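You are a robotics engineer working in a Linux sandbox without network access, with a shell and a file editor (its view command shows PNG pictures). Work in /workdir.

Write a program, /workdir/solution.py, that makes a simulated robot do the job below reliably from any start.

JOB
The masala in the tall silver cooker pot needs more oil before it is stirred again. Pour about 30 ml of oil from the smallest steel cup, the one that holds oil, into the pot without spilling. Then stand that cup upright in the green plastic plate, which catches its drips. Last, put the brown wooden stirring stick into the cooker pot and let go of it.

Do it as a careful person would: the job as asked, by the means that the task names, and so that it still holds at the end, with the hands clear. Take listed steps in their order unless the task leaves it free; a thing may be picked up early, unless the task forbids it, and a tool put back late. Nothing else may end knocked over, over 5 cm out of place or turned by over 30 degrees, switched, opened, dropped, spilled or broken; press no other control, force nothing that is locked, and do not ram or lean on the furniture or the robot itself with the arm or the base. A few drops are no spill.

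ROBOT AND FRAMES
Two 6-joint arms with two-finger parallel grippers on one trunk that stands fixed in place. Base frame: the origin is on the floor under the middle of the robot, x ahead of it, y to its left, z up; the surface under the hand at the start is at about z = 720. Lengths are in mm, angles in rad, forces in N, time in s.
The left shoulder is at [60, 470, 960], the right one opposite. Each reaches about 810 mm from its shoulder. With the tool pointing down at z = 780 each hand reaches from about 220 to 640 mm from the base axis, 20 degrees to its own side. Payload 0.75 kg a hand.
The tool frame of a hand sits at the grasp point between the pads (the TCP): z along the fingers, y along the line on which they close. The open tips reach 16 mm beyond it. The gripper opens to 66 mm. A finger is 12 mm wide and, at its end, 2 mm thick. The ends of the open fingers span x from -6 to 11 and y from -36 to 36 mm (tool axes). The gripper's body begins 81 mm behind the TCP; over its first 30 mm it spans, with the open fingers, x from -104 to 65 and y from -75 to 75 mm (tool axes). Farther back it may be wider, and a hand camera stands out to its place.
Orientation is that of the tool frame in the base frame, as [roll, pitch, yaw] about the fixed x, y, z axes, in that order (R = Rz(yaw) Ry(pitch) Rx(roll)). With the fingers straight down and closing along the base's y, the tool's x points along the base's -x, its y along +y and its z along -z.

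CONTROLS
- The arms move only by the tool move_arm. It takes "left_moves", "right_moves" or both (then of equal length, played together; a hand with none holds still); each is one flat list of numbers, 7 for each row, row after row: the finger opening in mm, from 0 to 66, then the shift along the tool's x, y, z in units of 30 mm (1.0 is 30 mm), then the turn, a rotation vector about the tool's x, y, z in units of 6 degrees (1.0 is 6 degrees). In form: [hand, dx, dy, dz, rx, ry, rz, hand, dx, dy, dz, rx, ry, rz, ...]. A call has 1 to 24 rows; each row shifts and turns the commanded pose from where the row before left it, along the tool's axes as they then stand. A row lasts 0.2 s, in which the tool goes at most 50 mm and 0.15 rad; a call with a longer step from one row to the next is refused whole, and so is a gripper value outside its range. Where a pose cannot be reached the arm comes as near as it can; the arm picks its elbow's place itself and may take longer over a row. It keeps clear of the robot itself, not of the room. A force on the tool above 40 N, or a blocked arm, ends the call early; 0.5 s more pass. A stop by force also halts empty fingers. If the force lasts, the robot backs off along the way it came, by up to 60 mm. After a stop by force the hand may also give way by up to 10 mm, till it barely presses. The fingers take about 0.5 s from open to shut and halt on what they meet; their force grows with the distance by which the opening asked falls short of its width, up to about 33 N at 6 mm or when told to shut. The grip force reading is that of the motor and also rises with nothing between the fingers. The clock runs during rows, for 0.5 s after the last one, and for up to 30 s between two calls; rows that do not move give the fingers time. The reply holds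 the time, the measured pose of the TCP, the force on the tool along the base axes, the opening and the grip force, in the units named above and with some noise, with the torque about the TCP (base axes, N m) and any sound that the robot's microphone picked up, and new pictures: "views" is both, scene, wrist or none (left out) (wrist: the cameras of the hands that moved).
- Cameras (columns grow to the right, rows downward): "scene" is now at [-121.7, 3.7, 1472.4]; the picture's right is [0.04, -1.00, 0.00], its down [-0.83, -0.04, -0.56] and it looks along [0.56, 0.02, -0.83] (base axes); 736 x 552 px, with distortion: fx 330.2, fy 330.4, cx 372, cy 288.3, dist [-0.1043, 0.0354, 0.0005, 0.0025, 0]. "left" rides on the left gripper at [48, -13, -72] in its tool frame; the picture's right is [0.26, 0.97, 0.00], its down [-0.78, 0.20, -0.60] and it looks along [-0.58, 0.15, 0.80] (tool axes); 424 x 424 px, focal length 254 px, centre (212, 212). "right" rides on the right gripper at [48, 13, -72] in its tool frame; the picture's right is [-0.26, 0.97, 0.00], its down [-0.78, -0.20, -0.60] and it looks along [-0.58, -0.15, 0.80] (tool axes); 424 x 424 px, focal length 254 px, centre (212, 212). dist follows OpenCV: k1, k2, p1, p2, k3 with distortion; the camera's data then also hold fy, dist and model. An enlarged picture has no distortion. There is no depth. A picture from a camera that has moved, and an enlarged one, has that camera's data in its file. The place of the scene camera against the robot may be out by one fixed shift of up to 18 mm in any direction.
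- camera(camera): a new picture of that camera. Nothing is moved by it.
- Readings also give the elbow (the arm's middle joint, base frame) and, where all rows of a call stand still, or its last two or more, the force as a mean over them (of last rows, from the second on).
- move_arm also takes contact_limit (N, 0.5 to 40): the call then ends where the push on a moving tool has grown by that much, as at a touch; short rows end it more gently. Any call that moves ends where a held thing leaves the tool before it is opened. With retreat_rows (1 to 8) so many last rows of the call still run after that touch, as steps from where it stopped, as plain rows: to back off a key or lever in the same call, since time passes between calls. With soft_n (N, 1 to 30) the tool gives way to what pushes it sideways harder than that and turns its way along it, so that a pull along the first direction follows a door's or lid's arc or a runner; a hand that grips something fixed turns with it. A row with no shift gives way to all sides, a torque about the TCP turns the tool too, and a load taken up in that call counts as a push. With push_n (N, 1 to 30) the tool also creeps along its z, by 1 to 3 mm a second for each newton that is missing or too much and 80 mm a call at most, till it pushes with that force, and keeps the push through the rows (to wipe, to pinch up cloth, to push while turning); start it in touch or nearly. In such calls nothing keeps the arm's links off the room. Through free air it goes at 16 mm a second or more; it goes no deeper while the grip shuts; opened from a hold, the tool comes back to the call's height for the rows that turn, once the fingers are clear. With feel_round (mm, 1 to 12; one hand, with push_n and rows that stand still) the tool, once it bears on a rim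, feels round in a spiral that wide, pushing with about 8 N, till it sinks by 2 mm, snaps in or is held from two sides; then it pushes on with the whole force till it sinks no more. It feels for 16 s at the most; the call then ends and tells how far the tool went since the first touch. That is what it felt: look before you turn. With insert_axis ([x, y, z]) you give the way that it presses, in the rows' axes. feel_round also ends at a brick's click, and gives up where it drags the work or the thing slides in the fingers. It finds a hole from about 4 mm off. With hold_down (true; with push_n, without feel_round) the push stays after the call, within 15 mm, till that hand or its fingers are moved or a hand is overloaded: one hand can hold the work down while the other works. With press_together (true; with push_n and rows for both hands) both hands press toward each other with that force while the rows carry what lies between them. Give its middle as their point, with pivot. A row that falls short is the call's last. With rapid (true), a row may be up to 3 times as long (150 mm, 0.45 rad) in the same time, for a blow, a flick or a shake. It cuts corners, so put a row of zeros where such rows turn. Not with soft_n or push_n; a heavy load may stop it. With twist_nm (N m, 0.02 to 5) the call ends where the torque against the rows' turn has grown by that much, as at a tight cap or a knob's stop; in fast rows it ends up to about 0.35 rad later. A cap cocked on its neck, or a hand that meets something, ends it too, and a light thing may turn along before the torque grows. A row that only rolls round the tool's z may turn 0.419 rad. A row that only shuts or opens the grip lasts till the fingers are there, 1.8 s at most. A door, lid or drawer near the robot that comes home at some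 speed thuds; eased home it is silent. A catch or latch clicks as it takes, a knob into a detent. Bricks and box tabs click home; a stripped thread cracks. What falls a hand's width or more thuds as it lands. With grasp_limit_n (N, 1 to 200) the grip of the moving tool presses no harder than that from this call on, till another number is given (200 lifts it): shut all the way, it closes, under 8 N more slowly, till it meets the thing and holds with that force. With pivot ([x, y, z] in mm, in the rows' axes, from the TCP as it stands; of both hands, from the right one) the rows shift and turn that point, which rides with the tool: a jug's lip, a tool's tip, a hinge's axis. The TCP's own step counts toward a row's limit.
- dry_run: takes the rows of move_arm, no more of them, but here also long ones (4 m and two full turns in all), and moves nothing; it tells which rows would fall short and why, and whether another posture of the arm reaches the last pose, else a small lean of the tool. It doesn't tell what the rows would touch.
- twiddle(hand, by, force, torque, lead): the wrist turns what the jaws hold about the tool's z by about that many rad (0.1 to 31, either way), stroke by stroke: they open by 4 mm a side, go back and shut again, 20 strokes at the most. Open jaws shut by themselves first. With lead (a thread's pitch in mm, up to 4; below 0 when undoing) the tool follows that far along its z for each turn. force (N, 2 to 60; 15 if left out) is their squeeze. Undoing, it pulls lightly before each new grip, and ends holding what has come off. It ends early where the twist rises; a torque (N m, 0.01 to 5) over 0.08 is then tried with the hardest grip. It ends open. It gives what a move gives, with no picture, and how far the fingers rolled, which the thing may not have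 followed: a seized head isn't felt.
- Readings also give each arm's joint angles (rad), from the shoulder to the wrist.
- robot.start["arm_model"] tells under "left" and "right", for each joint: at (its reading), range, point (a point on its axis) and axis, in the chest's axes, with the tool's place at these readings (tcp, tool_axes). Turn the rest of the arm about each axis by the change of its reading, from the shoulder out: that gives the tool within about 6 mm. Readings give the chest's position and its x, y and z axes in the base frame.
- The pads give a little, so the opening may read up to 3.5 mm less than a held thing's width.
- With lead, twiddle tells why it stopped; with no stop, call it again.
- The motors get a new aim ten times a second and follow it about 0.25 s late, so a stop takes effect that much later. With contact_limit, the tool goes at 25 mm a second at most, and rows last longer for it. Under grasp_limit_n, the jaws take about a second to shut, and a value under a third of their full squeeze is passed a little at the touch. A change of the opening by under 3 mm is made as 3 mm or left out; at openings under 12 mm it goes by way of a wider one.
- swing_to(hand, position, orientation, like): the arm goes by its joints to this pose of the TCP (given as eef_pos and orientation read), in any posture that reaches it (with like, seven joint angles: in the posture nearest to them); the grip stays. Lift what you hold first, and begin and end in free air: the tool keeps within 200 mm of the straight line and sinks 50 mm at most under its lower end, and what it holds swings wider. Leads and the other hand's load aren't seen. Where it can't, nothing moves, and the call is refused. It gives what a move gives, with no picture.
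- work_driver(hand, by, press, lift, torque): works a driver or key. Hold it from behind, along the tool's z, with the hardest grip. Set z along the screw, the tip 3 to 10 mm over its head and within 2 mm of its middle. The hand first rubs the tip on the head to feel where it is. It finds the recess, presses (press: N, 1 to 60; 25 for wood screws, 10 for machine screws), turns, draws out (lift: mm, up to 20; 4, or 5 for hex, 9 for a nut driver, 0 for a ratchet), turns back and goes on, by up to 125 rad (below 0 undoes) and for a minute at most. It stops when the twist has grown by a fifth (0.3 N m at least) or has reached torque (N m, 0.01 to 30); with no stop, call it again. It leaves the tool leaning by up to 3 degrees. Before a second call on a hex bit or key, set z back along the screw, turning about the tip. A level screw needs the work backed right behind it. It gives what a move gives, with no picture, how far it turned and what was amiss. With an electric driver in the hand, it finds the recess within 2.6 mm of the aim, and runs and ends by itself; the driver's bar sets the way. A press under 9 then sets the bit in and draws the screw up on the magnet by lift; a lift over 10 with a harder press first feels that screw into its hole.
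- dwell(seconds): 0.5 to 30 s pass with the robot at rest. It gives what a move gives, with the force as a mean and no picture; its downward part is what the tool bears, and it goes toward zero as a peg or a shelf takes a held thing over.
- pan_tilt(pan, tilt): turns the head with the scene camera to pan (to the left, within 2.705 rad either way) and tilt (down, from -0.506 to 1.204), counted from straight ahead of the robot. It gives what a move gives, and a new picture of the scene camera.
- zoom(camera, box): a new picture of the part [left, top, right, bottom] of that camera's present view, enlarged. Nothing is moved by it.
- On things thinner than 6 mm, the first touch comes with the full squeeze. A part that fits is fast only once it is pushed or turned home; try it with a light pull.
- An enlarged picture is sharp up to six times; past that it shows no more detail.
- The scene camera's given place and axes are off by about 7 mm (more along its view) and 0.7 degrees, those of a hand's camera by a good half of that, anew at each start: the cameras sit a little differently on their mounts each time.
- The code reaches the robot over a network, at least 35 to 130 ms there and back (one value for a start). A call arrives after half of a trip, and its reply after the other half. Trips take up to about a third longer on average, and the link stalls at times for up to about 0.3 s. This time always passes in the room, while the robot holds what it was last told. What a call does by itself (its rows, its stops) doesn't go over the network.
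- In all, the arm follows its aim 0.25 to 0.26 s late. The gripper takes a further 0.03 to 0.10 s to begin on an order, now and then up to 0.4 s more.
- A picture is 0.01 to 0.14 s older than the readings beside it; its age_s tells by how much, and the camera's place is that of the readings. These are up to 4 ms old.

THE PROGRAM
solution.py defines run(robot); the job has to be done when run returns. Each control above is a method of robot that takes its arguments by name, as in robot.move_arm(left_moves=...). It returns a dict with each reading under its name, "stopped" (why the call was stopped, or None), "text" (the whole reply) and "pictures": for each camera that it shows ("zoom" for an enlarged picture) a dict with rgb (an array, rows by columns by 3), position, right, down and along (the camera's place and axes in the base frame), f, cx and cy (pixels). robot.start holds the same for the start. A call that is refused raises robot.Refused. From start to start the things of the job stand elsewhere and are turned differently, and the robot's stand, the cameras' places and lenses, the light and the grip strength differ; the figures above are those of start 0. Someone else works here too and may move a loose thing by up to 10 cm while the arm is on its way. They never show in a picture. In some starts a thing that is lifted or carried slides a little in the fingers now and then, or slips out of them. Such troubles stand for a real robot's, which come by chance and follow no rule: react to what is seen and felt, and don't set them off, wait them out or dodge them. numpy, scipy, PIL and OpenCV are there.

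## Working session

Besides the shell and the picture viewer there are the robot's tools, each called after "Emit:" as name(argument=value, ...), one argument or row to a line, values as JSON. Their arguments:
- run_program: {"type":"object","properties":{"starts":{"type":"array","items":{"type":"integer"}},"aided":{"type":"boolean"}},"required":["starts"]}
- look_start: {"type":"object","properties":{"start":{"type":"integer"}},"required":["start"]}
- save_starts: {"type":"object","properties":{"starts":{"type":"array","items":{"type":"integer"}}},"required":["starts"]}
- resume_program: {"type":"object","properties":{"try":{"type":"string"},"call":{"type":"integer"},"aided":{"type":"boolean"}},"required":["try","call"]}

Start 0 reads:
clock: 0.0
left_eef_pos: [286.0, 48.8, 1058.8]
left_orientation: [3.131, -0.007, 3.142]
left_force: [-0.1, -0.2, -0.6]
left_moment: [0.0, -0.01, -0.04]
left_opening: 65.9
left_gripper_force: 0.0
left_joint angles: [1.077, 0.457, 0.0, 0.927, 0.002, 1.772, 1.077]
left_elbow: [148.2, 306.0, 1203.1]
right_eef_pos: [298.8, -189.9, 1106.5]
right_orientation: [-3.136, -0.007, -3.141]
right_force: [0.4, 0.8, 0.0]
right_moment: [-0.02, 0.03, -0.03]
right_opening: 65.9
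right_gripper_force: 0.2
right_joint angles: [0.864, 0.049, 0.0, 1.356, 0.002, 1.745, 0.864]
right_elbow: [108.0, -414.0, 1257.0]
chest position: [0.1, 0.0, 960.0]
chest axes: [[1.0, -0.0002, 0.0], [0.0002, 1.0, 0.0], [0.0, 0.0, 1.0]]
head pan, tilt: [0.044, 0.981]
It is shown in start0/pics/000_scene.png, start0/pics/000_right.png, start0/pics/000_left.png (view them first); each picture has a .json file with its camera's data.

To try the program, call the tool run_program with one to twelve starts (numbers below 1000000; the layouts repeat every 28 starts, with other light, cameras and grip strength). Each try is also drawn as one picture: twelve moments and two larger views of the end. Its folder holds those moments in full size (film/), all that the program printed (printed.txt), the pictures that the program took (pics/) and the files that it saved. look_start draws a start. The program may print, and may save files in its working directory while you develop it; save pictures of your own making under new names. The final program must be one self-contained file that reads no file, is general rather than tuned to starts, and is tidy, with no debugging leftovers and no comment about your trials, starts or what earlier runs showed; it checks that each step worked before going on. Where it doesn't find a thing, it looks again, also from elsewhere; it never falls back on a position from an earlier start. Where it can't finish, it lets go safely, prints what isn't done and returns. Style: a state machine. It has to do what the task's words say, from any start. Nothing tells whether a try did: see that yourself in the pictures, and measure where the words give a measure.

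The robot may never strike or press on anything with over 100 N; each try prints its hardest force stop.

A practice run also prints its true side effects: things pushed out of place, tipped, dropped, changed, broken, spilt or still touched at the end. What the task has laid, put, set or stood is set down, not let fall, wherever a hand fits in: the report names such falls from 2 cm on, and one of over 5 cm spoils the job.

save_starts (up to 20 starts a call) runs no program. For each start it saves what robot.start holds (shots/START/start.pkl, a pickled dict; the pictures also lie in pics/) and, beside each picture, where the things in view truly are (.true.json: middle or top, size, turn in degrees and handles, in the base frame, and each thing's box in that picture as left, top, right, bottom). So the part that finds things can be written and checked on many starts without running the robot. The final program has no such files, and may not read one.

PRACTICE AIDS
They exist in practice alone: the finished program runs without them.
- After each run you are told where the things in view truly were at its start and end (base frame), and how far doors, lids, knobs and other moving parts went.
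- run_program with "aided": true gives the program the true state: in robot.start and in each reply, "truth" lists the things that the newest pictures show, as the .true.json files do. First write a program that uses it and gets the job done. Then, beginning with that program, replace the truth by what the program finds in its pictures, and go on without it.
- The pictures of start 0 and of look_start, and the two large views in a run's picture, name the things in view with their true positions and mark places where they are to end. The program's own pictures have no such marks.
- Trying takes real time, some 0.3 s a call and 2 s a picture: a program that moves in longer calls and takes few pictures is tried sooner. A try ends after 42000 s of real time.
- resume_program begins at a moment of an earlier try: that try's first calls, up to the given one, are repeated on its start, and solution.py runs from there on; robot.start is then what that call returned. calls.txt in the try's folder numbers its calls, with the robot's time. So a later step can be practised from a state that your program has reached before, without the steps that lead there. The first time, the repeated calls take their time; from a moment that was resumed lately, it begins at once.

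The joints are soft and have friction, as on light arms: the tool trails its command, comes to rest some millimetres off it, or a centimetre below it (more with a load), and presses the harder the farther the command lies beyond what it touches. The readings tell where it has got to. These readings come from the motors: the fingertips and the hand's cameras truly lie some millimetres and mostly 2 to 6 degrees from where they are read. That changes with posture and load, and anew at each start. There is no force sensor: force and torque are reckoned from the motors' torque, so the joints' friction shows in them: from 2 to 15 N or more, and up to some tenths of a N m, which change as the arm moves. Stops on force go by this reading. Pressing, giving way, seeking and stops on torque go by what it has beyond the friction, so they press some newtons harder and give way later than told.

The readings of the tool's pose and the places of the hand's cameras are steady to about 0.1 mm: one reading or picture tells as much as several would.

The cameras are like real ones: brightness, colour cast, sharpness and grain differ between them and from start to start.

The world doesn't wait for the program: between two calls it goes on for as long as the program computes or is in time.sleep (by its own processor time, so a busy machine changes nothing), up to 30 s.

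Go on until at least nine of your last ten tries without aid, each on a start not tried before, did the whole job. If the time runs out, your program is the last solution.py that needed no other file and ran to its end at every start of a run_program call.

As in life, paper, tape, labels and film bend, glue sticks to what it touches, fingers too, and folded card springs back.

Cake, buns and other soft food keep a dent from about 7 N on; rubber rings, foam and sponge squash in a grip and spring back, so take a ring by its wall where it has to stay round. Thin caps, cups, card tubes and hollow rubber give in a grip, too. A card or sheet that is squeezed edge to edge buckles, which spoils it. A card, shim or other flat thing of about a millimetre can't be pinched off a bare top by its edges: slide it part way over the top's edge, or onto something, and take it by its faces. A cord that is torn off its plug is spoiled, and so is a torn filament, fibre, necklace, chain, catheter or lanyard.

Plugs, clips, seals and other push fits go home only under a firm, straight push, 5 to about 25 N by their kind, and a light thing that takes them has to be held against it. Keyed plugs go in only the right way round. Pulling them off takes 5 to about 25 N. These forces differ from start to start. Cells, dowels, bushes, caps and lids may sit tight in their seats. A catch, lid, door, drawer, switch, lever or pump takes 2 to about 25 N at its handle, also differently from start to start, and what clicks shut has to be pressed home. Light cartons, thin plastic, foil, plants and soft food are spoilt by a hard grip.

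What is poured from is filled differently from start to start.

```bash
cd /workdir; ls -laR . | head -50; cat start0/pics/*.json; nproc; free -g; python3 -c "import cv2, scipy, numpy; print(cv2.__version__, scipy.__version__, numpy.__version__)"; pip list 2>/dev/null
```

```text
.:
total 16
drwxr-xr-x  4 agent agent 4096 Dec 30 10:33 .
drwxr-xr-x 22 root  root  4096 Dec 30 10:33 ..
drwxr-xr-x  2 agent agent 4096 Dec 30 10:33 pics
drwxr-xr-x  3 agent agent 4096 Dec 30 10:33 start0

./pics:
total 8
drwxr-xr-x 2 agent agent 4096 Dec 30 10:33 .
drwxr-xr-x 4 agent agent 4096 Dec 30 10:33 ..

./start0:
total 12
drwxr-xr-x 3 agent agent 4096 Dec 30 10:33 .
drwxr-xr-x 4 agent agent 4096 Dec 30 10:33 ..
drwxr-xr-x 2 agent agent 4096 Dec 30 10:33 pics

./start0/pics:
total 1032
drwxr-xr-x 2 agent agent   4096 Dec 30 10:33 .
drwxr-xr-x 3 agent agent   4096 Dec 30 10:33 ..
-rw-r--r-- 1 agent agent    194 Jan  1  1970 000_left.json
-rw-r--r-- 1 agent agent 254852 Jan  1  1970 000_left.png
-rw-r--r-- 1 agent agent    196 Jan  1  1970 000_right.json
-rw-r--r-- 1 agent agent 235853 Jan  1  1970 000_right.png
-rw-r--r-- 1 agent agent    272 Jan  1  1970 000_scene.json
-rw-r--r-- 1 agent agent 537527 Jan  1  1970 000_scene.png
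{"position": [238.2, 36.6, 1130.4], "right": [-0.2559, 0.9666, 0.0116], "down": [0.7796, 0.1992, 0.5937], "along": [0.5716, 0.161, -0.8046], "f": 254.4, "cx": 212.0, "cy": 212.0, "age_s": 0.041}{"position": [249.6, -175.3, 1180.1], "right": [0.2547, 0.967, -0.008], "down": [0.7801, -0.2005, 0.5927], "along": [0.5715, -0.1572, -0.8055], "f": 254.4, "cx": 212.0, "cy": 212.0, "age_s": 0.04}{"position": [-121.7, 3.7, 1472.4], "right": [0.0429, -0.9991, 0.0], "down": [-0.8302, -0.0356, -0.5563], "along": [0.5558, 0.0239, -0.831], "f": 330.2, "cx": 372.0, "cy": 288.3, "fy": 330.4, "dist": [-0.1043, 0.0354, 0.0005, 0.0025, 0], "model": "radial", "age_s": 0.026}2
               total        used        free      shared  buff/cache   available
Mem:               3           0           3           0           0           3
Swap:              0           0           0
4.12.0 1.16.1 2.3.5
```

View /workdir/start0/pics/000_scene.png

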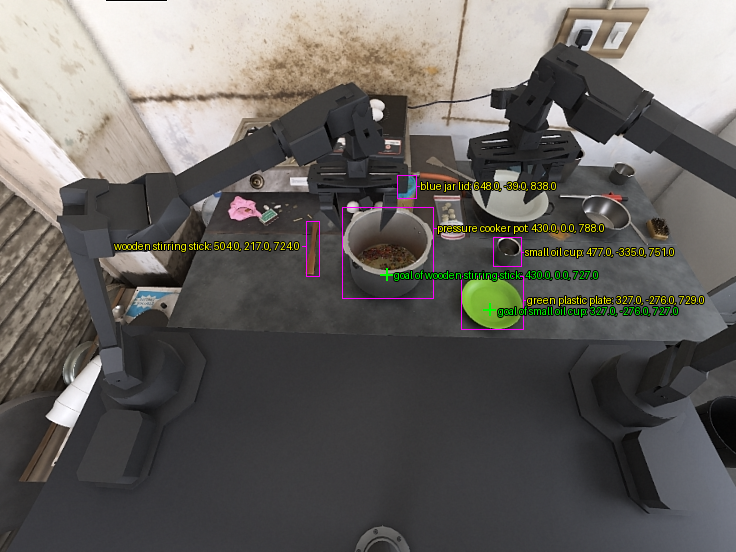

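View /workdir/start0/pics/000_right.png

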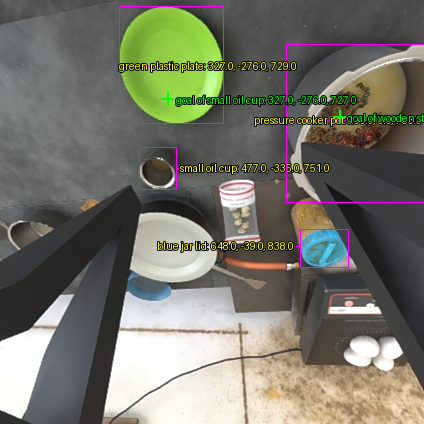

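View /workdir/start0/pics/000_left.png

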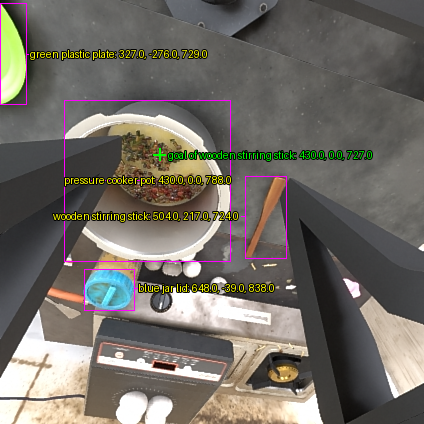

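Emit:
save_starts(
  starts=[0,1,2,3,4,5,6,7,8,9,10,11,12,13],
)

```text
shots/0: start.pkl, pics/000_scene.true.json, pics/000_right.true.json, pics/000_left.true.json
shots/1: start.pkl, pics/000_scene.true.json, pics/000_right.true.json, pics/000_left.true.json
shots/2: start.pkl, pics/000_scene.true.json, pics/000_right.true.json, pics/000_left.true.json
shots/3: start.pkl, pics/000_scene.true.json, pics/000_right.true.json, pics/000_left.true.json
shots/4: start.pkl, pics/000_scene.true.json, pics/000_right.true.json, pics/000_left.true.json
shots/5: start.pkl, pics/000_scene.true.json, pics/000_right.true.json, pics/000_left.true.json
shots/6: start.pkl, pics/000_scene.true.json, pics/000_right.true.json, pics/000_left.true.json
shots/7: start.pkl, pics/000_scene.true.json, pics/000_right.true.json, pics/000_left.true.json
shots/8: start.pkl, pics/000_scene.true.json, pics/000_right.true.json, pics/000_left.true.json
shots/9: start.pkl, pics/000_scene.true.json, pics/000_right.true.json, pics/000_left.true.json
shots/10: start.pkl, pics/000_scene.true.json, pics/000_right.true.json, pics/000_left.true.json
shots/11: start.pkl, pics/000_scene.true.json, pics/000_right.true.json, pics/000_left.true.json
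shots/12: start.pkl, pics/000_scene.true.json, pics/000_right.true.json, pics/000_left.true.json
shots/13: start.pkl, pics/000_scene.true.json, pics/000_right.true.json, pics/000_left.true.json
```

```bash
cd /workdir; ls -la shots/0 shots/0/pics; cat shots/0/pics/*.true.json; python3 -c "
import pickle
d=pickle.load(open('shots/0/start.pkl','rb'))
for k,v in d.items():
    if k=='pictures':
        for kk,vv in v.items():
            print(kk,{a:(b if a!='rgb' else b.shape) for a,b in vv.items()})
    else: print(k,repr(v))
"
```

```text
shots/0:
total 2264
drwxr-xr-x  3 agent agent    4096 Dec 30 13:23 .
drwxr-xr-x 16 agent agent    4096 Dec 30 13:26 ..
drwxr-xr-x  2 agent agent    4096 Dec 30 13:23 pics
-rw-r--r--  1 agent agent 2302286 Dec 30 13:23 start.pkl

shots/0/pics:
total 1044
drwxr-xr-x 2 agent agent   4096 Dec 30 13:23 .
drwxr-xr-x 3 agent agent   4096 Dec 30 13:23 ..
-rw-r--r-- 1 agent agent    194 Jan  1  1970 000_left.json
-rw-r--r-- 1 agent agent 255726 Jan  1  1970 000_left.png
-rw-r--r-- 1 agent agent    873 Jan  1  1970 000_left.true.json
-rw-r--r-- 1 agent agent    196 Jan  1  1970 000_right.json
-rw-r--r-- 1 agent agent 236646 Jan  1  1970 000_right.png
-rw-r--r-- 1 agent agent    877 Jan  1  1970 000_right.true.json
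-rw-r--r-- 1 agent agent    272 Jan  1  1970 000_scene.json
-rw-r--r-- 1 agent agent 538676 Jan  1  1970 000_scene.png
-rw-r--r-- 1 agent agent    909 Jan  1  1970 000_scene.true.json
{"time_s": 0.0, "things": [{"name": "small oil cup", "centre": [477.0, -335.0, 751.0], "size": [66.0, 66.0, 62.0], "yaw": -169.0, "tilt": 0, "foot_top_z": [720.0, 782.0]}, {"name": "pressure cooker pot", "centre": [430.0, 0.0, 788.0], "size": [220.0, 220.0, 135.0], "yaw": -90.0, "tilt": 0, "foot_top_z": [720.0, 855.0], "box": [64, 100, 230, 261]}, {"name": "green plastic plate", "centre": [327.0, -276.0, 729.0], "size": [160.0, 160.0, 19.0], "yaw": 90.0, "tilt": 0, "foot_top_z": [720.0, 739.0], "box": [0, 3, 26, 104]}, {"name": "wooden stirring stick", "centre": [504.0, 217.0, 724.0], "size": [200.0, 24.0, 9.0], "yaw": 2.0, "tilt": 0, "foot_top_z": [720.0, 729.0], "box": [245, 176, 286, 258]}, {"name": "blue jar lid", "centre": [648.0, -39.0, 838.0], "size": [81.0, 81.0, 28.0], "yaw": -90.0, "tilt": 0, "foot_top_z": [824.0, 853.0], "box": [84, 269, 134, 310]}]}{"time_s": 0.0, "things": [{"name": "small oil cup", "centre": [477.0, -335.0, 751.0], "size": [66.0, 66.0, 62.0], "yaw": -169.0, "tilt": 0, "foot_top_z": [720.0, 782.0], "box": [139, 147, 176, 189]}, {"name": "pressure cooker pot", "centre": [430.0, 0.0, 788.0], "size": [220.0, 220.0, 135.0], "yaw": -90.0, "tilt": 0, "foot_top_z": [720.0, 855.0], "box": [286, 44, 424, 202]}, {"name": "green plastic plate", "centre": [327.0, -276.0, 729.0], "size": [160.0, 160.0, 19.0], "yaw": 90.0, "tilt": 0, "foot_top_z": [720.0, 739.0], "box": [119, 6, 223, 123]}, {"name": "wooden stirring stick", "centre": [504.0, 217.0, 724.0], "size": [200.0, 24.0, 9.0], "yaw": 2.0, "tilt": 0, "foot_top_z": [720.0, 729.0]}, {"name": "blue jar lid", "centre": [648.0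, -39.0, 838.0], "size": [81.0, 81.0, 28.0], "yaw": -90.0, "tilt": 0, "foot_top_z": [824.0, 853.0], "box": [300, 229, 348, 267]}]}{"time_s": 0.0, "things": [{"name": "small oil cup", "centre": [477.0, -335.0, 751.0], "size": [66.0, 66.0, 62.0], "yaw": -169.0, "tilt": 0, "foot_top_z": [720.0, 782.0], "box": [493, 237, 521, 266]}, {"name": "pressure cooker pot", "centre": [430.0, 0.0, 788.0], "size": [220.0, 220.0, 135.0], "yaw": -90.0, "tilt": 0, "foot_top_z": [720.0, 855.0], "box": [342, 207, 433, 298]}, {"name": "green plastic plate", "centre": [327.0, -276.0, 729.0], "size": [160.0, 160.0, 19.0], "yaw": 90.0, "tilt": 0, "foot_top_z": [720.0, 739.0], "box": [461, 276, 523, 329]}, {"name": "wooden stirring stick", "centre": [504.0, 217.0, 724.0], "size": [200.0, 24.0, 9.0], "yaw": 2.0, "tilt": 0, "foot_top_z": [720.0, 729.0], "box": [306, 221, 319, 276]}, {"name": "blue jar lid", "centre": [648.0, -39.0, 838.0], "size": [81.0, 81.0, 28.0], "yaw": -90.0, "tilt": 0, "foot_top_z": [824.0, 853.0], "box": [397, 175, 416, 198]}]}stopped None
text 'clock: 0.0\nleft_eef_pos: [286.0, 48.8, 1058.8]\nleft_orientation: [3.131, -0.007, 3.142]\nleft_force: [-0.1, -0.2, -0.6]\nleft_moment: [0.0, -0.01, -0.04]\nleft_opening: 65.9\nleft_gripper_force: 0.0\nleft_joint angles: [1.077, 0.457, 0.0, 0.927, 0.002, 1.772, 1.077]\nleft_elbow: [148.2, 306.0, 1203.1]\nright_eef_pos: [298.8, -189.9, 1106.5]\nright_orientation: [-3.136, -0.007, -3.141]\nright_force: [0.4, 0.8, 0.0]\nright_moment: [-0.02, 0.03, -0.03]\nright_opening: 65.9\nright_gripper_force: 0.2\nright_joint angles: [0.864, 0.049, 0.0, 1.356, 0.002, 1.745, 0.864]\nright_elbow: [108.0, -414.0, 1257.0]\nchest position: [0.1, 0.0, 960.0]\nchest axes: [[1.0, -0.0002, 0.0], [0.0002, 1.0, 0.0], [0.0, 0.0, 1.0]]\nhead pan, tilt: [0.044, 0.981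]'
clock 0.0
left_eef_pos [286.0, 48.8, 1058.8]
left_orientation [3.131, -0.007, 3.142]
left_force [-0.1, -0.2, -0.6]
left_moment [0.0, -0.01, -0.04]
left_opening 65.9
left_gripper_force 0.0
left_joint angles [1.077, 0.457, 0.0, 0.927, 0.002, 1.772, 1.077]
left_elbow [148.2, 306.0, 1203.1]
right_eef_pos [298.8, -189.9, 1106.5]
right_orientation [-3.136, -0.007, -3.141]
right_force [0.4, 0.8, 0.0]
right_moment [-0.02, 0.03, -0.03]
right_opening 65.9
right_gripper_force 0.2
right_joint angles [0.864, 0.049, 0.0, 1.356, 0.002, 1.745, 0.864]
right_elbow [108.0, -414.0, 1257.0]
chest position [0.1, 0.0, 960.0]
chest axes [[1.0, -0.0002, 0.0], [0.0002, 1.0, 0.0], [0.0, 0.0, 1.0]]
head pan, tilt [0.044, 0.981]
scene {'position': array([-121.7,    3.7, 1472.4]), 'right': array([ 0.0429, -0.9991,  0.    ]), 'down': array([-0.8302, -0.0356, -0.5563]), 'along': array([ 0.5558,  0.0239, -0.831 ]), 'f': 330.2, 'cx': 372.0, 'cy': 288.3, 'fy': 330.4, 'dist': array([-0.1043,  0.0354,  0.0005,  0.0025,  0.    ]), 'model': 'radial', 'age_s': 0.026, 'rgb': (552, 736, 3)}
right {'position': array([ 249.6, -175.3, 1180.1]), 'right': array([ 0.2547,  0.967 , -0.008 ]), 'down': array([ 0.7801, -0.2005,  0.5927]), 'along': array([ 0.5715, -0.1572, -0.8055]), 'f': 254.4, 'cx': 212.0, 'cy': 212.0, 'age_s': 0.04, 'rgb': (424, 424, 3)}
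left {'position': array([ 238.2,   36.6, 1130.4]), 'right': array([-0.2559,  0.9666,  0.0116]), 'down': array([0.7796, 0.1992, 0.5937]), 'along': array([ 0.5716,  0.161 , -0.8046]), 'f': 254.4, 'cx': 212.0, 'cy': 212.0, 'age_s': 0.041, 'rgb': (424, 424, 3)}
arm_model {'left': {'at': [1.07757, 0.45763, 0.0, 0.92607, 0.00122, 1.77133, 1.07634], 'range': [[-3.05433, 3.05433], [-1.81514, 1.22173], [0.0, 0.0], [0.03491, 3.10669], [-3.05433, 3.05433], [-1.8326, 2.19911], [-3.05433, 3.05433]], 'point': [[60.0, 470.0, -48.0], [60.0, 470.0, 0.0], [60.0, 470.0, 0.0], [148.0, 306.2, 242.8], [241.1, 133.1, 280.0], [287.6, 46.6, 298.6], [286.8, 47.8, 193.9]], 'axis': [[0.0, 0.0, -1.0], [0.8808, 0.4735, 0.0], [0.0, 0.0, 0.0], [0.8808, 0.4735, 0.0], [-0.4652, 0.8654, -0.186], [0.8809, 0.4733, -0.0012], [0.0074, -0.0112, 0.9999]], 'slides': [False, False, False, False, False, False, False], 'tcp': [286.2, 48.8, 98.9], 'tool_axes': [[-1.0, 0.0006, 0.0066], [0.0006, 0.9999, 0.0112], [-0.0066, 0.0112, -0.9999]]}, 'right': {'at': [0.86429, 0.04904, 0.0, 1.3556, 0.00227, 1.7462, 0.86341], 'range': [[-3.05433, 3.05433], [-1.81514, 1.22173], [0.0, 0.0], [0.03491, 3.10669], [-3.05433, 3.05433], [-1.8326, 2.19911], [-3.05433, 3.05433]], 'point': [[60.0, -470.0, -48.1], [60.0, -470.0, 0.0], [60.0, -470.0, 0.0], [108.2, -413.6, 296.7], [236.2, -263.5, 329.8], [300.2, -188.5, 346.3], [299.4, -189.1, 241.6]], 'axis': [[0.0, 0.0, 1.0], [-0.7607, 0.6491, 0.0], [0.0, 0.0, 0.0], [-0.7607, 0.6491, 0.0], [0.6402, 0.7502, 0.1653], [-0.7609, 0.6489, 0.0022], [-0.0077, -0.0057, -1.0]], 'slides': [False, False, False, False, False, False, False], 'tcp': [298.8, -189.6, 146.6], 'tool_axes': [[-1.0, -0.0005, 0.0069], [-0.0005, 1.0, -0.0057], [-0.0069, -0.0057, -1.0]]}}
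```

Emit:
save_starts(
  starts=[14,15,16,17,18,19,20,21,22,23,24,25,26,27],
)

```text
shots/14: start.pkl, pics/000_scene.true.json, pics/000_right.true.json, pics/000_left.true.json
shots/15: start.pkl, pics/000_scene.true.json, pics/000_right.true.json, pics/000_left.true.json
shots/16: start.pkl, pics/000_scene.true.json, pics/000_right.true.json, pics/000_left.true.json
shots/17: start.pkl, pics/000_scene.true.json, pics/000_right.true.json, pics/000_left.true.json
shots/18: start.pkl, pics/000_scene.true.json, pics/000_right.true.json, pics/000_left.true.json
shots/19: start.pkl, pics/000_scene.true.json, pics/000_right.true.json, pics/000_left.true.json
shots/20: start.pkl, pics/000_scene.true.json, pics/000_right.true.json, pics/000_left.true.json
shots/21: start.pkl, pics/000_scene.true.json, pics/000_right.true.json, pics/000_left.true.json
shots/22: start.pkl, pics/000_scene.true.json, pics/000_right.true.json, pics/000_left.true.json
shots/23: start.pkl, pics/000_scene.true.json, pics/000_right.true.json, pics/000_left.true.json
shots/24: start.pkl, pics/000_scene.true.json, pics/000_right.true.json, pics/000_left.true.json
shots/25: start.pkl, pics/000_scene.true.json, pics/000_right.true.json, pics/000_left.true.json
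shots/26: start.pkl, pics/000_scene.true.json, pics/000_right.true.json, pics/000_left.true.json
shots/27: start.pkl, pics/000_scene.true.json, pics/000_right.true.json, pics/000_left.true.json
```

```bash
cd /workdir; mkdir -p dev; cat > dev/list.py <<'E'
import json,pickle,numpy as np
from PIL import Image, ImageDraw
for s in range(28):
    t=json.load(open(f'shots/{s}/pics/000_scene.true.json'))
    d=pickle.load(open(f'shots/{s}/start.pkl','rb'))
    print(s, ' | '.join(f"{x['name'].split()[-1]} {[int(v) for v in x['centre']]} {[int(v) for v in x['size']]} {int(x['yaw'])}" for x in t['things']))
    print('    ',d['left_eef_pos'],d['right_eef_pos'],d['chest position'],d['head pan, tilt'],d['pictures']['scene']['position'],d['pictures']['scene']['f'], d['pictures']['left']['f'])
for k in range(0,28,12):
    im=Image.new('RGB',(4*500,3*330))
    for i,s in enumerate(range(k,min(28,k+12))):
        a=Image.open(f'shots/{s}/pics/000_scene.png').crop((150,60,650,390))
        ImageDraw.Draw(a).text((5,5),str(s),fill=(255,0,0))
        im.paste(a,((i%4)*500,(i//4)*330))
    im.save(f'dev/m{k}.png')
E
python3 dev/list.py
```

```text
0 cup [477, -335, 751] [66, 66, 62] -169 | pot [430, 0, 788] [220, 220, 135] -90 | plate [327, -276, 729] [160, 160, 19] 90 | stick [504, 217, 724] [200, 24, 9] 2 | lid [648, -39, 838] [81, 81, 28] -90
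     [286.0, 48.8, 1058.8] [298.8, -189.9, 1106.5] [0.1, 0.0, 960.0] [0.044, 0.981] [-121.7    3.7 1472.4] 330.2 254.4
1 cup [542, -240, 751] [66, 66, 62] -28 | pot [453, 22, 788] [220, 220, 135] -88 | plate [372, -218, 729] [160, 160, 19] -98 | stick [365, 427, 724] [200, 24, 9] 119
     [271.3, 102.1, 1060.3] [272.8, -97.3, 1080.0] [-0.2, -0.0, 960.0] [0.084, 0.777] [-107.     8.5 1491.4] 385.9 254.4
2 cup [470, -182, 751] [66, 66, 62] 172 | pot [430, 0, 788] [220, 220, 135] -90 | plate [392, -360, 729] [160, 160, 19] -20 | stick [395, 488, 724] [200, 24, 9] 69 | lid [648, -39, 838] [81, 81, 28] -90 | half [613, 43, 732] [40, 41, 25] 160 | half [626, 89, 732] [40, 41, 25] 110
     [328.1, 133.3, 1059.4] [305.8, -178.8, 1100.9] [-0.0, 0.2, 960.0] [0.068, 0.819] [-109.5    6.6 1487.3] 396.9 254.4
3 cup [486, -175, 751] [66, 66, 62] -143 | pot [386, 50, 788] [220, 220, 135] 151 | plate [323, -268, 729] [160, 160, 19] 82 | stick [387, 285, 724] [200, 24, 9] -156 | lid [648, -39, 838] [81, 81, 28] -90
     [276.0, 91.9, 1101.7] [272.1, -99.8, 1059.7] [-0.0, -0.1, 960.0] [-0.026, 0.801] [-108.3   -2.6 1488.9] 347.3 254.4
4 cup [526, -281, 751] [66, 66, 62] -5 | pot [423, 109, 788] [220, 220, 135] -98 | plate [382, -319, 729] [160, 160, 19] -79 | stick [458, 508, 724] [200, 24, 9] 120
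     [320.0, 151.9, 1060.2] [277.3, -85.1, 1087.3] [0.0, 0.1, 960.0] [0.201, 0.878] [-115.4   18.6 1481.6] 328.8 254.4Traceback (most recent call last):
  File "/workdir/dev/list.py", line 6, in <module>
    print(s, ' | '.join(f"{x['name'].split()[-1]} {[int(v) for v in x['centre']]} {[int(v) for v in x['size']]} {int(x['yaw'])}" for x in t['things']))
             ~~~~~~~~~~^^^^^^^^^^^^^^^^^^^^^^^^^^^^^^^^^^^^^^^^^^^^^^^^^^^^^^^^^^^^^^^^^^^^^^^^^^^^^^^^^^^^^^^^^^^^^^^^^^^^^^^^^^^^^^^^^^^^^^^^^^^^^^^
  File "/workdir/dev/list.py", line 6, in <genexpr>
    print(s, ' | '.join(f"{x['name'].split()[-1]} {[int(v) for v in x['centre']]} {[int(v) for v in x['size']]} {int(x['yaw'])}" for x in t['things']))
                                                                                                    ~^^^^^^^^
KeyError: 'size'
```

View /workdir/dev/m0.png

```text
The path /workdir/dev/m0.png does not exist. Please provide a valid path.
```

```bash
cd /workdir; cat shots/5/pics/000_scene.true.json; sed -i "s/x\['size'\]/x.get('size',[])/; s/x\['yaw'\]/x.get('yaw',0)/; s/ {\[int(v) for v in x.get('size',\[\])\]}//" dev/list.py; python3 dev/list.py
```

```text
{"time_s": 0.0, "things": [{"name": "small oil cup", "centre": [476.0, -291.0, 751.0], "size": [66.0, 66.0, 62.0], "yaw": 171.0, "tilt": 0, "foot_top_z": [720.0, 782.0], "box": [442, 168, 469, 200]}, {"name": "pressure cooker pot", "centre": [337.0, 122.0, 788.0], "size": [220.0, 220.0, 135.0], "yaw": -167.0, "tilt": 0, "foot_top_z": [720.0, 855.0], "box": [234, 176, 340, 281]}, {"name": "green plastic plate", "centre": [318.0, -179.0, 729.0], "size": [160.0, 160.0, 19.0], "yaw": 157.0, "tilt": 0, "foot_top_z": [720.0, 739.0], "box": [387, 215, 453, 271]}, {"name": "wooden stirring stick", "centre": [367.0, 385.0,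 724.0], "size": [200.0, 24.0, 9.0], "yaw": 150.0, "tilt": 0, "foot_top_z": [720.0, 729.0], "box": [169, 214, 221, 278]}, {"name": "minus key", "centre": [759.0, 183.0, 900.0], "handles": [[759.0, 183.0, 901.0]], "moves": "slides", "axis": [0.22, -0.01, -0.98], "now": -0.0, "shut_open": [0.0, 2.0]}, {"name": "blue jar lid", "centre": [648.0, 11.0, 838.0], "size": [81.0, 81.0, 28.0], "yaw": -90.0, "tilt": 0, "foot_top_z": [824.0, 853.0], "box": [318, 106, 350, 135]}, {"name": "eggshell half", "centre": [626.0, 139.0, 732.0], "size": [40.0, 41.0, 25.0], "yaw": 110.0, "tilt": 180, "foot_top_z": [720.0, 745.0], "box": [285, 153, 301, 168]}, {"name": "eggshell half", "centre": [579.0, 59.0, 732.0], "size": [40.0, 41.0, 25.0], "yaw": -150.0, "tilt": 0, "foot_top_z": [720.0, 745.0], "box": [312, 160, 327, 175]}, {"name": "plus key", "centre": [753.0, 93.0, 900.0], "handles": [[753.0, 93.0, 901.0]], "moves": "slides", "axis": [0.22, -0.01, -0.98], "now": -0.0, "shut_open": [0.0, 2.0], "box": [296, 73, 303, 78]}, {"name": "eggshell half", "centre": [613.0, 93.0, 732.0], "size": [40.0, 41.0, 25.0], "yaw": 160.0, "tilt": 0, "foot_top_z": [720.0, 745.0], "box": [301, 152, 316, 166]}, {"name": "power key", "centre": [744.0, 53.0, 898.0], "handles": [[743.0, 53.0, 900.0]], "moves": "slides", "axis": [0.22, -0.01, -0.98], "now": -0.0, "shut_open": [0.0, 2.0]}, {"name": "matchbox", "centre": [622.0, 428.0, 727.0], "size": [50.0, 36.0, 15.0], "yaw": -42.0, "tilt": 0, "foot_top_z": [720.0, 735.0], "box": [181, 160, 205, 180]}, {"name": "black gas knob", "centre": [711.0, 108.0, 795.0], "handles": [[707.0, 108.0, 798.0]], "moves": "turns", "axis": [-0.85, 0.0, 0.53], "pivot": [721.0, 108.0, 788.0], "now": 0.0, "shut_open": [0.0, 160.0], "box": [292, 111, 308, 128]}, {"name": "eggshell half",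 "centre": [673.0, 159.0, 732.0], "size": [40.0, 41.0, 25.0], "yaw": -40.0, "tilt": 180, "foot_top_z": [720.0, 745.0], "box": [279, 142, 294, 156]}, {"name": "soya chunk", "centre": [619.0, -132.0, 728.0], "size": [20.0, 21.0, 17.0], "yaw": -171.0, "tilt": 25, "foot_top_z": [714.0, 742.0]}, {"name": "spent match", "centre": [575.0, 10.0, 721.0], "size": [30.0, 2.0, 2.0], "yaw": -35.0, "tilt": 0, "foot_top_z": [720.0, 722.0]}]}0 cup [477, -335, 751] -169 | pot [430, 0, 788] -90 | plate [327, -276, 729] 90 | stick [504, 217, 724] 2 | lid [648, -39, 838] -90
     [286.0, 48.8, 1058.8] [298.8, -189.9, 1106.5] [0.1, 0.0, 960.0] [0.044, 0.981] [-121.7    3.7 1472.4] 330.2 254.4
1 cup [542, -240, 751] -28 | pot [453, 22, 788] -88 | plate [372, -218, 729] -98 | stick [365, 427, 724] 119
     [271.3, 102.1, 1060.3] [272.8, -97.3, 1080.0] [-0.2, -0.0, 960.0] [0.084, 0.777] [-107.     8.5 1491.4] 385.9 254.4
2 cup [470, -182, 751] 172 | pot [430, 0, 788] -90 | plate [392, -360, 729] -20 | stick [395, 488, 724] 69 | lid [648, -39, 838] -90 | half [613, 43, 732] 160 | half [626, 89, 732] 110
     [328.1, 133.3, 1059.4] [305.8, -178.8, 1100.9] [-0.0, 0.2, 960.0] [0.068, 0.819] [-109.5    6.6 1487.3] 396.9 254.4
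3 cup [486, -175, 751] -143 | pot [386, 50, 788] 151 | plate [323, -268, 729] 82 | stick [387, 285, 724] -156 | lid [648, -39, 838] -90
     [276.0, 91.9, 1101.7] [272.1, -99.8, 1059.7] [-0.0, -0.1, 960.0] [-0.026, 0.801] [-108.3   -2.6 1488.9] 347.3 254.4
4 cup [526, -281, 751] -5 | pot [423, 109, 788] -98 | plate [382, -319, 729] -79 | stick [458, 508, 724] 120
     [320.0, 151.9, 1060.2] [277.3, -85.1, 1087.3] [0.0, 0.1, 960.0] [0.201, 0.878] [-115.4   18.6 1481.6] 328.8 254.4
5 cup [476, -291, 751] 171 | pot [337, 122, 788] -167 | plate [318, -179, 729] 157 | stick [367, 385, 724] 150 | key [759, 183, 900] 0 | lid [648, 11, 838] -90 | half [626, 139, 732] 110 | half [579, 59, 732] -150 | key [753, 93, 900] 0 | half [613, 93, 732] 160 | key [744, 53, 898] 0 | matchbox [622, 428, 727] -42 | knob [711, 108, 795] 0 | half [673, 159, 732] -40 | chunk [619, -132, 728] -171 | match [575, 10, 721] -35
     [393.8, 259.5, 1060.2] [330.0, -130.3, 1059.8] [-0.1, 0.1, 960.1] [-0.084, 1.133] [-135.2   -5.9 1460.5] 348.8 254.4
6 cup [503, -264, 751] -88 | pot [369, -53, 788] -177 | plate [337, -342, 729] -23 | stick [309, 372, 724] 116 | lid [648, -39, 838] -90 | half [579, 9, 732] -150
     [287.9, 37.6, 1058.9] [304.6, -181.1, 1093.8] [0.1, -0.0, 959.9] [0.003, 0.897] [-1.1490e+02  3.0000e-01  1.4799e+03] 439.9 254.4
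7 cup [484, -218, 751] 85 | pot [430, 50, 788] -90 | plate [326, -197, 729] -7 | stick [549, 379, 724] 87 | lid [648, 11, 838] -90
     [272.9, 100.2, 1060.1] [275.2, -90.6, 1059.4] [0.1, 0.0, 959.8] [-0.08, 1.047] [-127.6   -6.4 1466.8] 365.3 254.4
8 cup [491, -301, 751] 76 | pot [402, 55, 788] 170 | plate [321, -250, 729] -113 | stick [313, 325, 724] 94
     [281.0, 71.8, 1080.6] [264.6, -118.8, 1095.0] [-0.0, -0.0, 960.1] [-0.016, 1.058] [-1.282e+02 -1.200e+00  1.466e+03] 329.6 254.4
9 cup [470, -268, 751] 177 | pot [316, 24, 788] -88 | plate [299, -209, 729] -103 | stick [298, 277, 724] 103 | lid [648, -89, 838] -90
     [272.2, 100.8, 1110.0] [299.7, -188.0, 1110.3] [0.0, -0.1, 960.0] [0.042, 0.883] [-114.     3.8 1481.1] 404.2 254.4
10 cup [481, -261, 751] -2 | pot [374, 8, 788] 162 | plate [352, -326, 729] 92 | stick [326, 520, 724] 149 | lid [648, 11, 838] -90 | half [579, 59, 732] -150 | half [613, 93, 732] 160 | half [626, 139, 732] 110
     [319.0, 155.3, 1060.7] [270.9, -103.8, 1114.1] [-0.0, -0.0, 959.9] [0.087, 1.103] [-132.6    6.6 1462.7] 382.5 254.4
11 cup [490, -304, 751] -153 | pot [379, 48, 788] 56 | plate [304, -283, 729] -23 | stick [463, 254, 724] -166 | lid [648, -39, 838] -90 | half [579, 9, 732] -150
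     [285.0, 56.0, 1059.5] [306.3, -176.8, 1089.1] [0.1, 0.1, 959.9] [-0.241, 0.794] [-110.6  -23.7 1489.7] 320.3 254.4
12 cup [485, -330, 751] 91 | pot [430, -50, 788] -90 | plate [348, -396, 729] 96 | stick [439, 227, 724] 120
     [284.5, 59.9, 1059.9] [308.1, -283.1, 1155.4] [-0.1, 0.0, 960.0] [-0.045, 0.901] [-115.4   -4.1 1479.5] 385.3 254.4
13 cup [484, -240, 751] 168 | pot [430, 50, 788] -90 | plate [332, -265, 729] -175 | stick [320, 432, 724] 138 | lid [648, 11, 838] -90 | chunk [619, -132, 728] -171 | packet [635, -146, 734] 0
     [310.5, 171.3, 1120.9] [328.9, -131.5, 1059.8] [-0.0, -0.0, 960.0] [0.04, 0.901] [-115.3    3.7 1479.5] 385.4 254.4
14 cup [537, -299, 751] 103 | pot [480, 0, 788] -90 | plate [380, -242, 729] 110 | stick [426, 356, 724] 133 | lid [698, -39, 838] -90
     [325.7, 139.7, 1060.2] [353.4, -223.5, 1059.9] [-0.2, 0.1, 960.1] [0.127, 0.869] [-113.7   12.  1482.3] 439.9 254.4
15 cup [535, -137, 751] -3 | pot [423, 62, 788] 119 | plate [385, -276, 729] 175 | stick [520, 305, 724] -145
     [262.9, 122.8, 1086.8] [325.5, -139.6, 1059.6] [0.2, -0.0, 960.1] [-0.202, 0.911] [-117.9  -18.2 1478.4] 355.5 254.4
16 cup [463, -199, 751] 172 | pot [430, 0, 788] -90 | plate [308, -291, 729] 16 | stick [393, 350, 724] -140 | lid [648, -39, 838] -90
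     [265.1, 118.5, 1090.5] [308.7, -174.1, 1060.2] [-0.0, 0.1, 960.1] [-0.086, 0.977] [-121.7   -7.4 1472.6] 417.8 254.4
17 cup [479, -254, 751] 127 | pot [430, 50, 788] -90 | plate [314, -171, 729] 8 | stick [301, 423, 724] -143 | lid [648, 11, 838] -90 | chunk [619, -132, 728] -171 | packet [635, -146, 734] 0
     [307.0, 177.7, 1119.0] [325.3, -140.1, 1059.6] [0.1, 0.1, 959.8] [0.143, 1.04] [-127.5   11.5 1467.5] 334.4 254.4
18 cup [493, -271, 751] 171 | pot [335, 17, 788] 95 | plate [339, -208, 729] 1 | stick [427, 395, 724] 118 | lid [648, 11, 838] -90 | half [579, 59, 732] -150 | half [613, 93, 732] 160 | half [626, 139, 732] 110 | jar [648, 11, 781] -90
     [327.1, 136.6, 1060.1] [310.1, -171.4, 1101.6] [0.0, 0.0, 959.8] [0.281, 0.967] [-123.9   24.  1473.6] 379.2 254.4
19 cup [527, -183, 751] -82 | pot [480, 0, 788] -90 | plate [368, -248, 729] -161 | stick [325, 400, 724] 113
     [314.2, 164.7, 1060.4] [312.9, -165.6, 1060.6] [0.1, -0.1, 959.8] [0.222, 0.944] [-120.9   19.4 1475.5] 389.7 254.4
20 cup [530, -293, 751] -95 | pot [394, -2, 788] 2 | plate [384, -342, 729] 80 | stick [431, 164, 724] -172
     [288.2, 28.7, 1059.1] [294.3, -197.5, 1109.1] [-0.0, -0.1, 960.0] [-0.028, 1.009] [-124.    -2.3 1470. ] 374.4 254.4
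21 cup [480, -195, 751] 23 | pot [318, 121, 788] -85 | plate [308, -186, 729] 61 | stick [483, 422, 724] -57 | key [759, 183, 900] 0 | lid [648, 11, 838] -90 | half [626, 139, 732] 110 | half [579, 59, 732] -150 | half [613, 93, 732] 160 | key [753, 93, 900] 0 | key [744, 53, 898] 0 | knob [711, 108, 795] 0 | half [673, 159, 732] -40 | matchbox [622, 428, 727] -42
     [384.6, 245.5, 1060.4] [280.7, -72.1, 1059.3] [-0.0, 0.0, 960.1] [0.042, 1.129] [-134.9    3.  1460.6] 396.9 254.4
22 cup [473, -157, 751] -179 | pot [362, 148, 788] 118 | plate [299, -122, 729] -175 | stick [487, 548, 724] 113 | lid [648, 11, 838] -90 | matchbox [622, 428, 727] -42
     [356.8, 304.1, 1061.1] [287.7, -39.2, 1059.0] [0.1, 0.1, 960.1] [0.312, 0.834] [-115.1   29.6 1485.8] 349.1 254.4
23 cup [505, -166, 751] 170 | pot [430, 0, 788] -90 | plate [346, -245, 729] 14 | stick [487, 191, 724] -6
     [271.9, 103.0, 1059.5] [312.4, -167.2, 1119.8] [0.1, 0.0, 960.1] [-0.19, 0.833] [-112.1  -18.4 1486. ] 395.8 254.4
24 cup [499, -286, 751] -99 | pot [336, -81, 788] 2 | plate [352, -311, 729] 4 | stick [502, 356, 724] -72 | lid [648, -39, 838] -90 | half [579, 9, 732] -150 | plate [658, -365, 801] -90
     [288.6, 32.2, 1058.6] [333.9, -251.9, 1091.0] [0.0, -0.1, 959.9] [0.086, 0.923] [-117.4    7.7 1477.3] 324.4 254.4
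25 cup [480, -231, 751] -57 | pot [430, -50, 788] -90 | plate [327, -357, 729] -10 | stick [334, 283, 724] -124 | lid [648, -89, 838] -90
     [283.4, 64.2, 1058.7] [336.5, -248.8, 1107.8] [-0.1, -0.0, 960.1] [-0.037, 1.126] [-134.5   -2.7 1460.9] 314.6 254.4
26 cup [492, -327, 751] 26 | pot [322, -31, 788] 177 | plate [303, -368, 729] 18 | stick [434, 278, 724] -77 | plate [658, -365, 801] -90 | lid [648, -39, 838] -90 | pot [658, -365, 764] -90 | chunk [613, -210, 729] -148 | half [579, 9, 732] -150 | chunk [619, -182, 728] -171 | packet [635, -196, 734] 0 | chunk [639, -204, 728] 108
     [288.9, 24.8, 1058.6] [367.6, -329.0, 1061.2] [0.0, 0.1, 960.1] [-0.223, 1.021] [-127.   -18.2 1469. ] 344.6 254.4
27 cup [482, -193, 751] -81 | pot [480, 0, 788] -90 | plate [371, -329, 729] -177 | stick [480, 328, 724] -84
     [279.6, 78.5, 1059.2] [297.0, -193.0, 1108.5] [0.0, 0.1, 959.9] [-0.091, 0.798] [-108.4   -8.9 1489.3] 391.8 254.4
```

View /workdir/dev/m0.png

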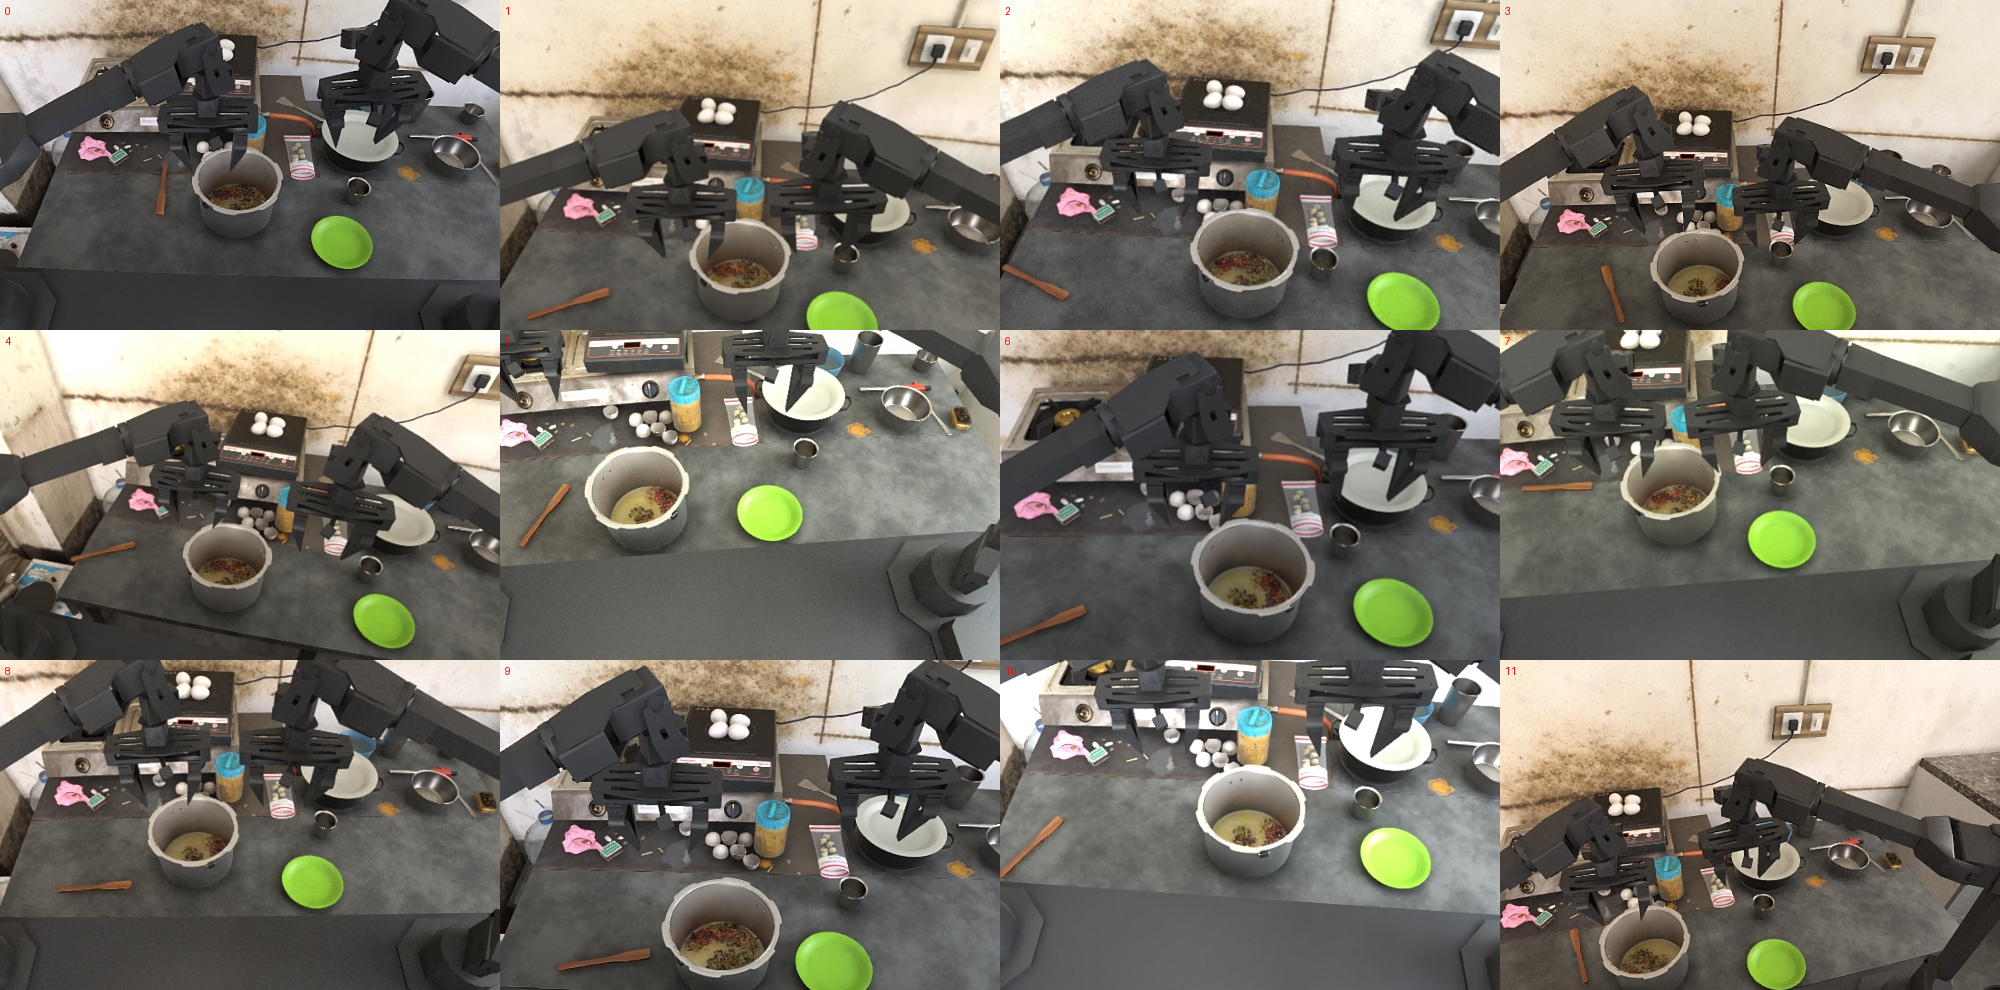

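```bash
cd /workdir; cat > dev/lib.py <<'E'
import numpy as np, cv2, pickle
from scipy.spatial.transform import Rotation as Rot
def pose(r,h):
    return np.array(r[h+'_eef_pos'],float), Rot.from_euler('xyz',r[h+'_orientation']).as_matrix()
def project(pic,P):
    P=np.atleast_2d(P)-pic['position']
    x=P@pic['right'];y=P@pic['down'];z=P@pic['along']
    x=x/z;y=y/z
    if 'dist' in pic and pic['dist'] is not None:
        k1,k2,p1,p2,k3=pic['dist'];r2=x*x+y*y
        g=1+k1*r2+k2*r2*r2+k3*r2**3
        x,y=x*g+2*p1*x*y+p2*(r2+2*x*x),y*g+p1*(r2+2*y*y)+2*p2*x*y
    return np.stack([pic['f']*x+pic['cx'],pic.get('fy',pic['f'])*y+pic['cy']],1)
E
cat dev/lib.py > solution.py; cat >> solution.py <<'E'
def zoom_at(robot,cam,pic,P,half):
    u,v=project(pic,P)[0]
    h,w=pic['rgb'].shape[:2]
    b=[max(0,u-half),max(0,v-half),min(w,u+half),min(h,v+half)]
    r=robot.zoom(camera=cam,box=[int(x) for x in b])
    print({k:(v if k!='rgb' else v.shape) for k,v in r['pictures']['zoom'].items()})
    return r
def run(robot):
    s=robot.start
    print(s['truth'])
    T={t['name']:t for t in s['truth']} if isinstance(s['truth'],list) else {t['name']:t for t in s['truth']['things']}
    cup=np.array(T['small oil cup']['centre'])
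    r=zoom_at(robot,'scene',s['pictures']['scene'],cup,40)
    print(r['text'])
    zoom_at(robot,'right',s['pictures']['right'],cup,36)
    zoom_at(robot,'scene',s['pictures']['scene'],np.array(T['pressure cooker pot']['centre']),65)
    zoom_at(robot,'left',s['pictures']['left'],np.array(T['wooden stirring stick']['centre']),60)
    r=robot.dry_run(right_moves=[66,0,0,3,0,0,0, 66,0,0,0,0,-10,0, 66,0,0,0,0,-5,0, 66,0,0,20,0,0,0])
    print(r)
    r=robot.move_arm(right_moves=[66,-1,-1,1,0,0,0]*4,views='both')
    print({k:v for k,v in r.items() if k!='pictures'})
    zoom_at(robot,'right',r['pictures']['right'],cup,45)
E
```

```text
(no output)
```

Emit:
run_program(
  starts=[0],
  aided=true,
)

```text
start 0: the program crashed; ended at 1 s after 6 calls; force stops 0; side effects: none; picture: runs/003_start0/film.png
truly, at the start (base frame, mm): small oil cup middle [477.0, -335.0, 751.0], turned -169.0 degrees; pressure cooker pot middle [430.0, 0.0, 788.0], turned -90.0 degrees; green plastic plate middle [327.0, -276.0, 729.0], turned 90.0 degrees; wooden stirring stick middle [504.0, 217.0, 724.0], turned 2.0 degrees; blue jar lid middle [648.0, -39.0, 838.0], turned -90.0 degrees
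truly, at the end (base frame, mm): small oil cup middle [477.0, -335.0, 751.0], turned -169.0 degrees; pressure cooker pot middle [430.0, 0.0, 788.0], turned -90.0 degrees; green plastic plate middle [327.0, -276.0, 729.0], turned 90.0 degrees; wooden stirring stick middle [504.0, 217.0, 724.0], turned 2.0 degrees; blue jar lid middle [648.0, -39.0, 838.0], turned -90.0 degrees
ion': array([ 249.5, -175.1, 1180.1]), 'right': array([ 0.2542,  0.9672, -0.0073]), 'down': array([ 0.781 , -0.2008,  0.5914]), 'along': array([ 0.5705, -0.156 , -0.8064]), 'f': 1498.0, 'cx': 494.7, 'cy': 347.4, 'age_s': 0.034, 'rgb': (424, 424, 3)}
{'position': array([-121.7,    3.7, 1472.4]), 'right': array([ 0.0431, -0.9991,  0.    ]), 'down': array([-0.8302, -0.0358, -0.5563]), 'along': array([ 0.5558,  0.024 , -0.831 ]), 'f': 1384.1, 'cx': 325.8, 'cy': 400.1, 'age_s': 0.03, 'rgb': (550, 736, 3)}
{'position': array([ 238.2,   36.7, 1130.5]), 'right': array([-0.2561,  0.9665,  0.0122]), 'down': array([0.7797, 0.1991, 0.5936]), 'along': array([ 0.5714,  0.1616, -0.8047]), 'f': 898.8, 'cx': 35.3, 'cy': 212.0, 'age_s': 0.042, 'rgb': (424, 424, 3)}
{'stopped': None, 'text': 'right hand would fall short: row 4 (row 4: joint 2 at its end (1 is at the shoulder); short by 107.0 mm and 0.0 rad; no clear posture reaches the last pose from here)', 'right hand would fall short': 'row 4 (row 4: joint 2 at its end (1 is at the shoulder); short by 107.0 mm and 0.0 rad; no clear posture reaches the last pose from here)', 'truth': [{'name': 'small oil cup', 'centre': [477.0, -335.0, 751.0], 'size': [66.0, 66.0, 62.0], 'yaw': -169.0, 'tilt': 0, 'foot_top_z': [720.0, 782.0]}, {'name': 'pressure cooker pot', 'centre': [430.0, 0.0, 788.0], 'size': [220.0, 220.0, 135.0], 'yaw': -90.0, 'tilt': 0, 'foot_top_z': [720.0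, 855.0]}, {'name': 'green plastic plate', 'centre': [327.0, -276.0, 729.0], 'size': [160.0, 160.0, 19.0], 'yaw': 90.0, 'tilt': 0, 'foot_top_z': [720.0, 739.0]}, {'name': 'wooden stirring stick', 'centre': [504.0, 217.0, 724.0], 'size': [200.0, 24.0, 9.0], 'yaw': 2.0, 'tilt': 0, 'foot_top_z': [720.0, 729.0]}, {'name': 'blue jar lid', 'centre': [648.0, -39.0, 838.0], 'size': [81.0, 81.0, 28.0], 'yaw': -90.0, 'tilt': 0, 'foot_top_z': [824.0, 853.0]}], 'pictures': {}}
Traceback (most recent call last):
  File "solution.py", line 33, in run
    r=robot.move_arm(right_moves=[66,-1,-1,1,0,0,0]*4,views='both')
Refused: row 1 steps farther than a row can; nothing moved
```

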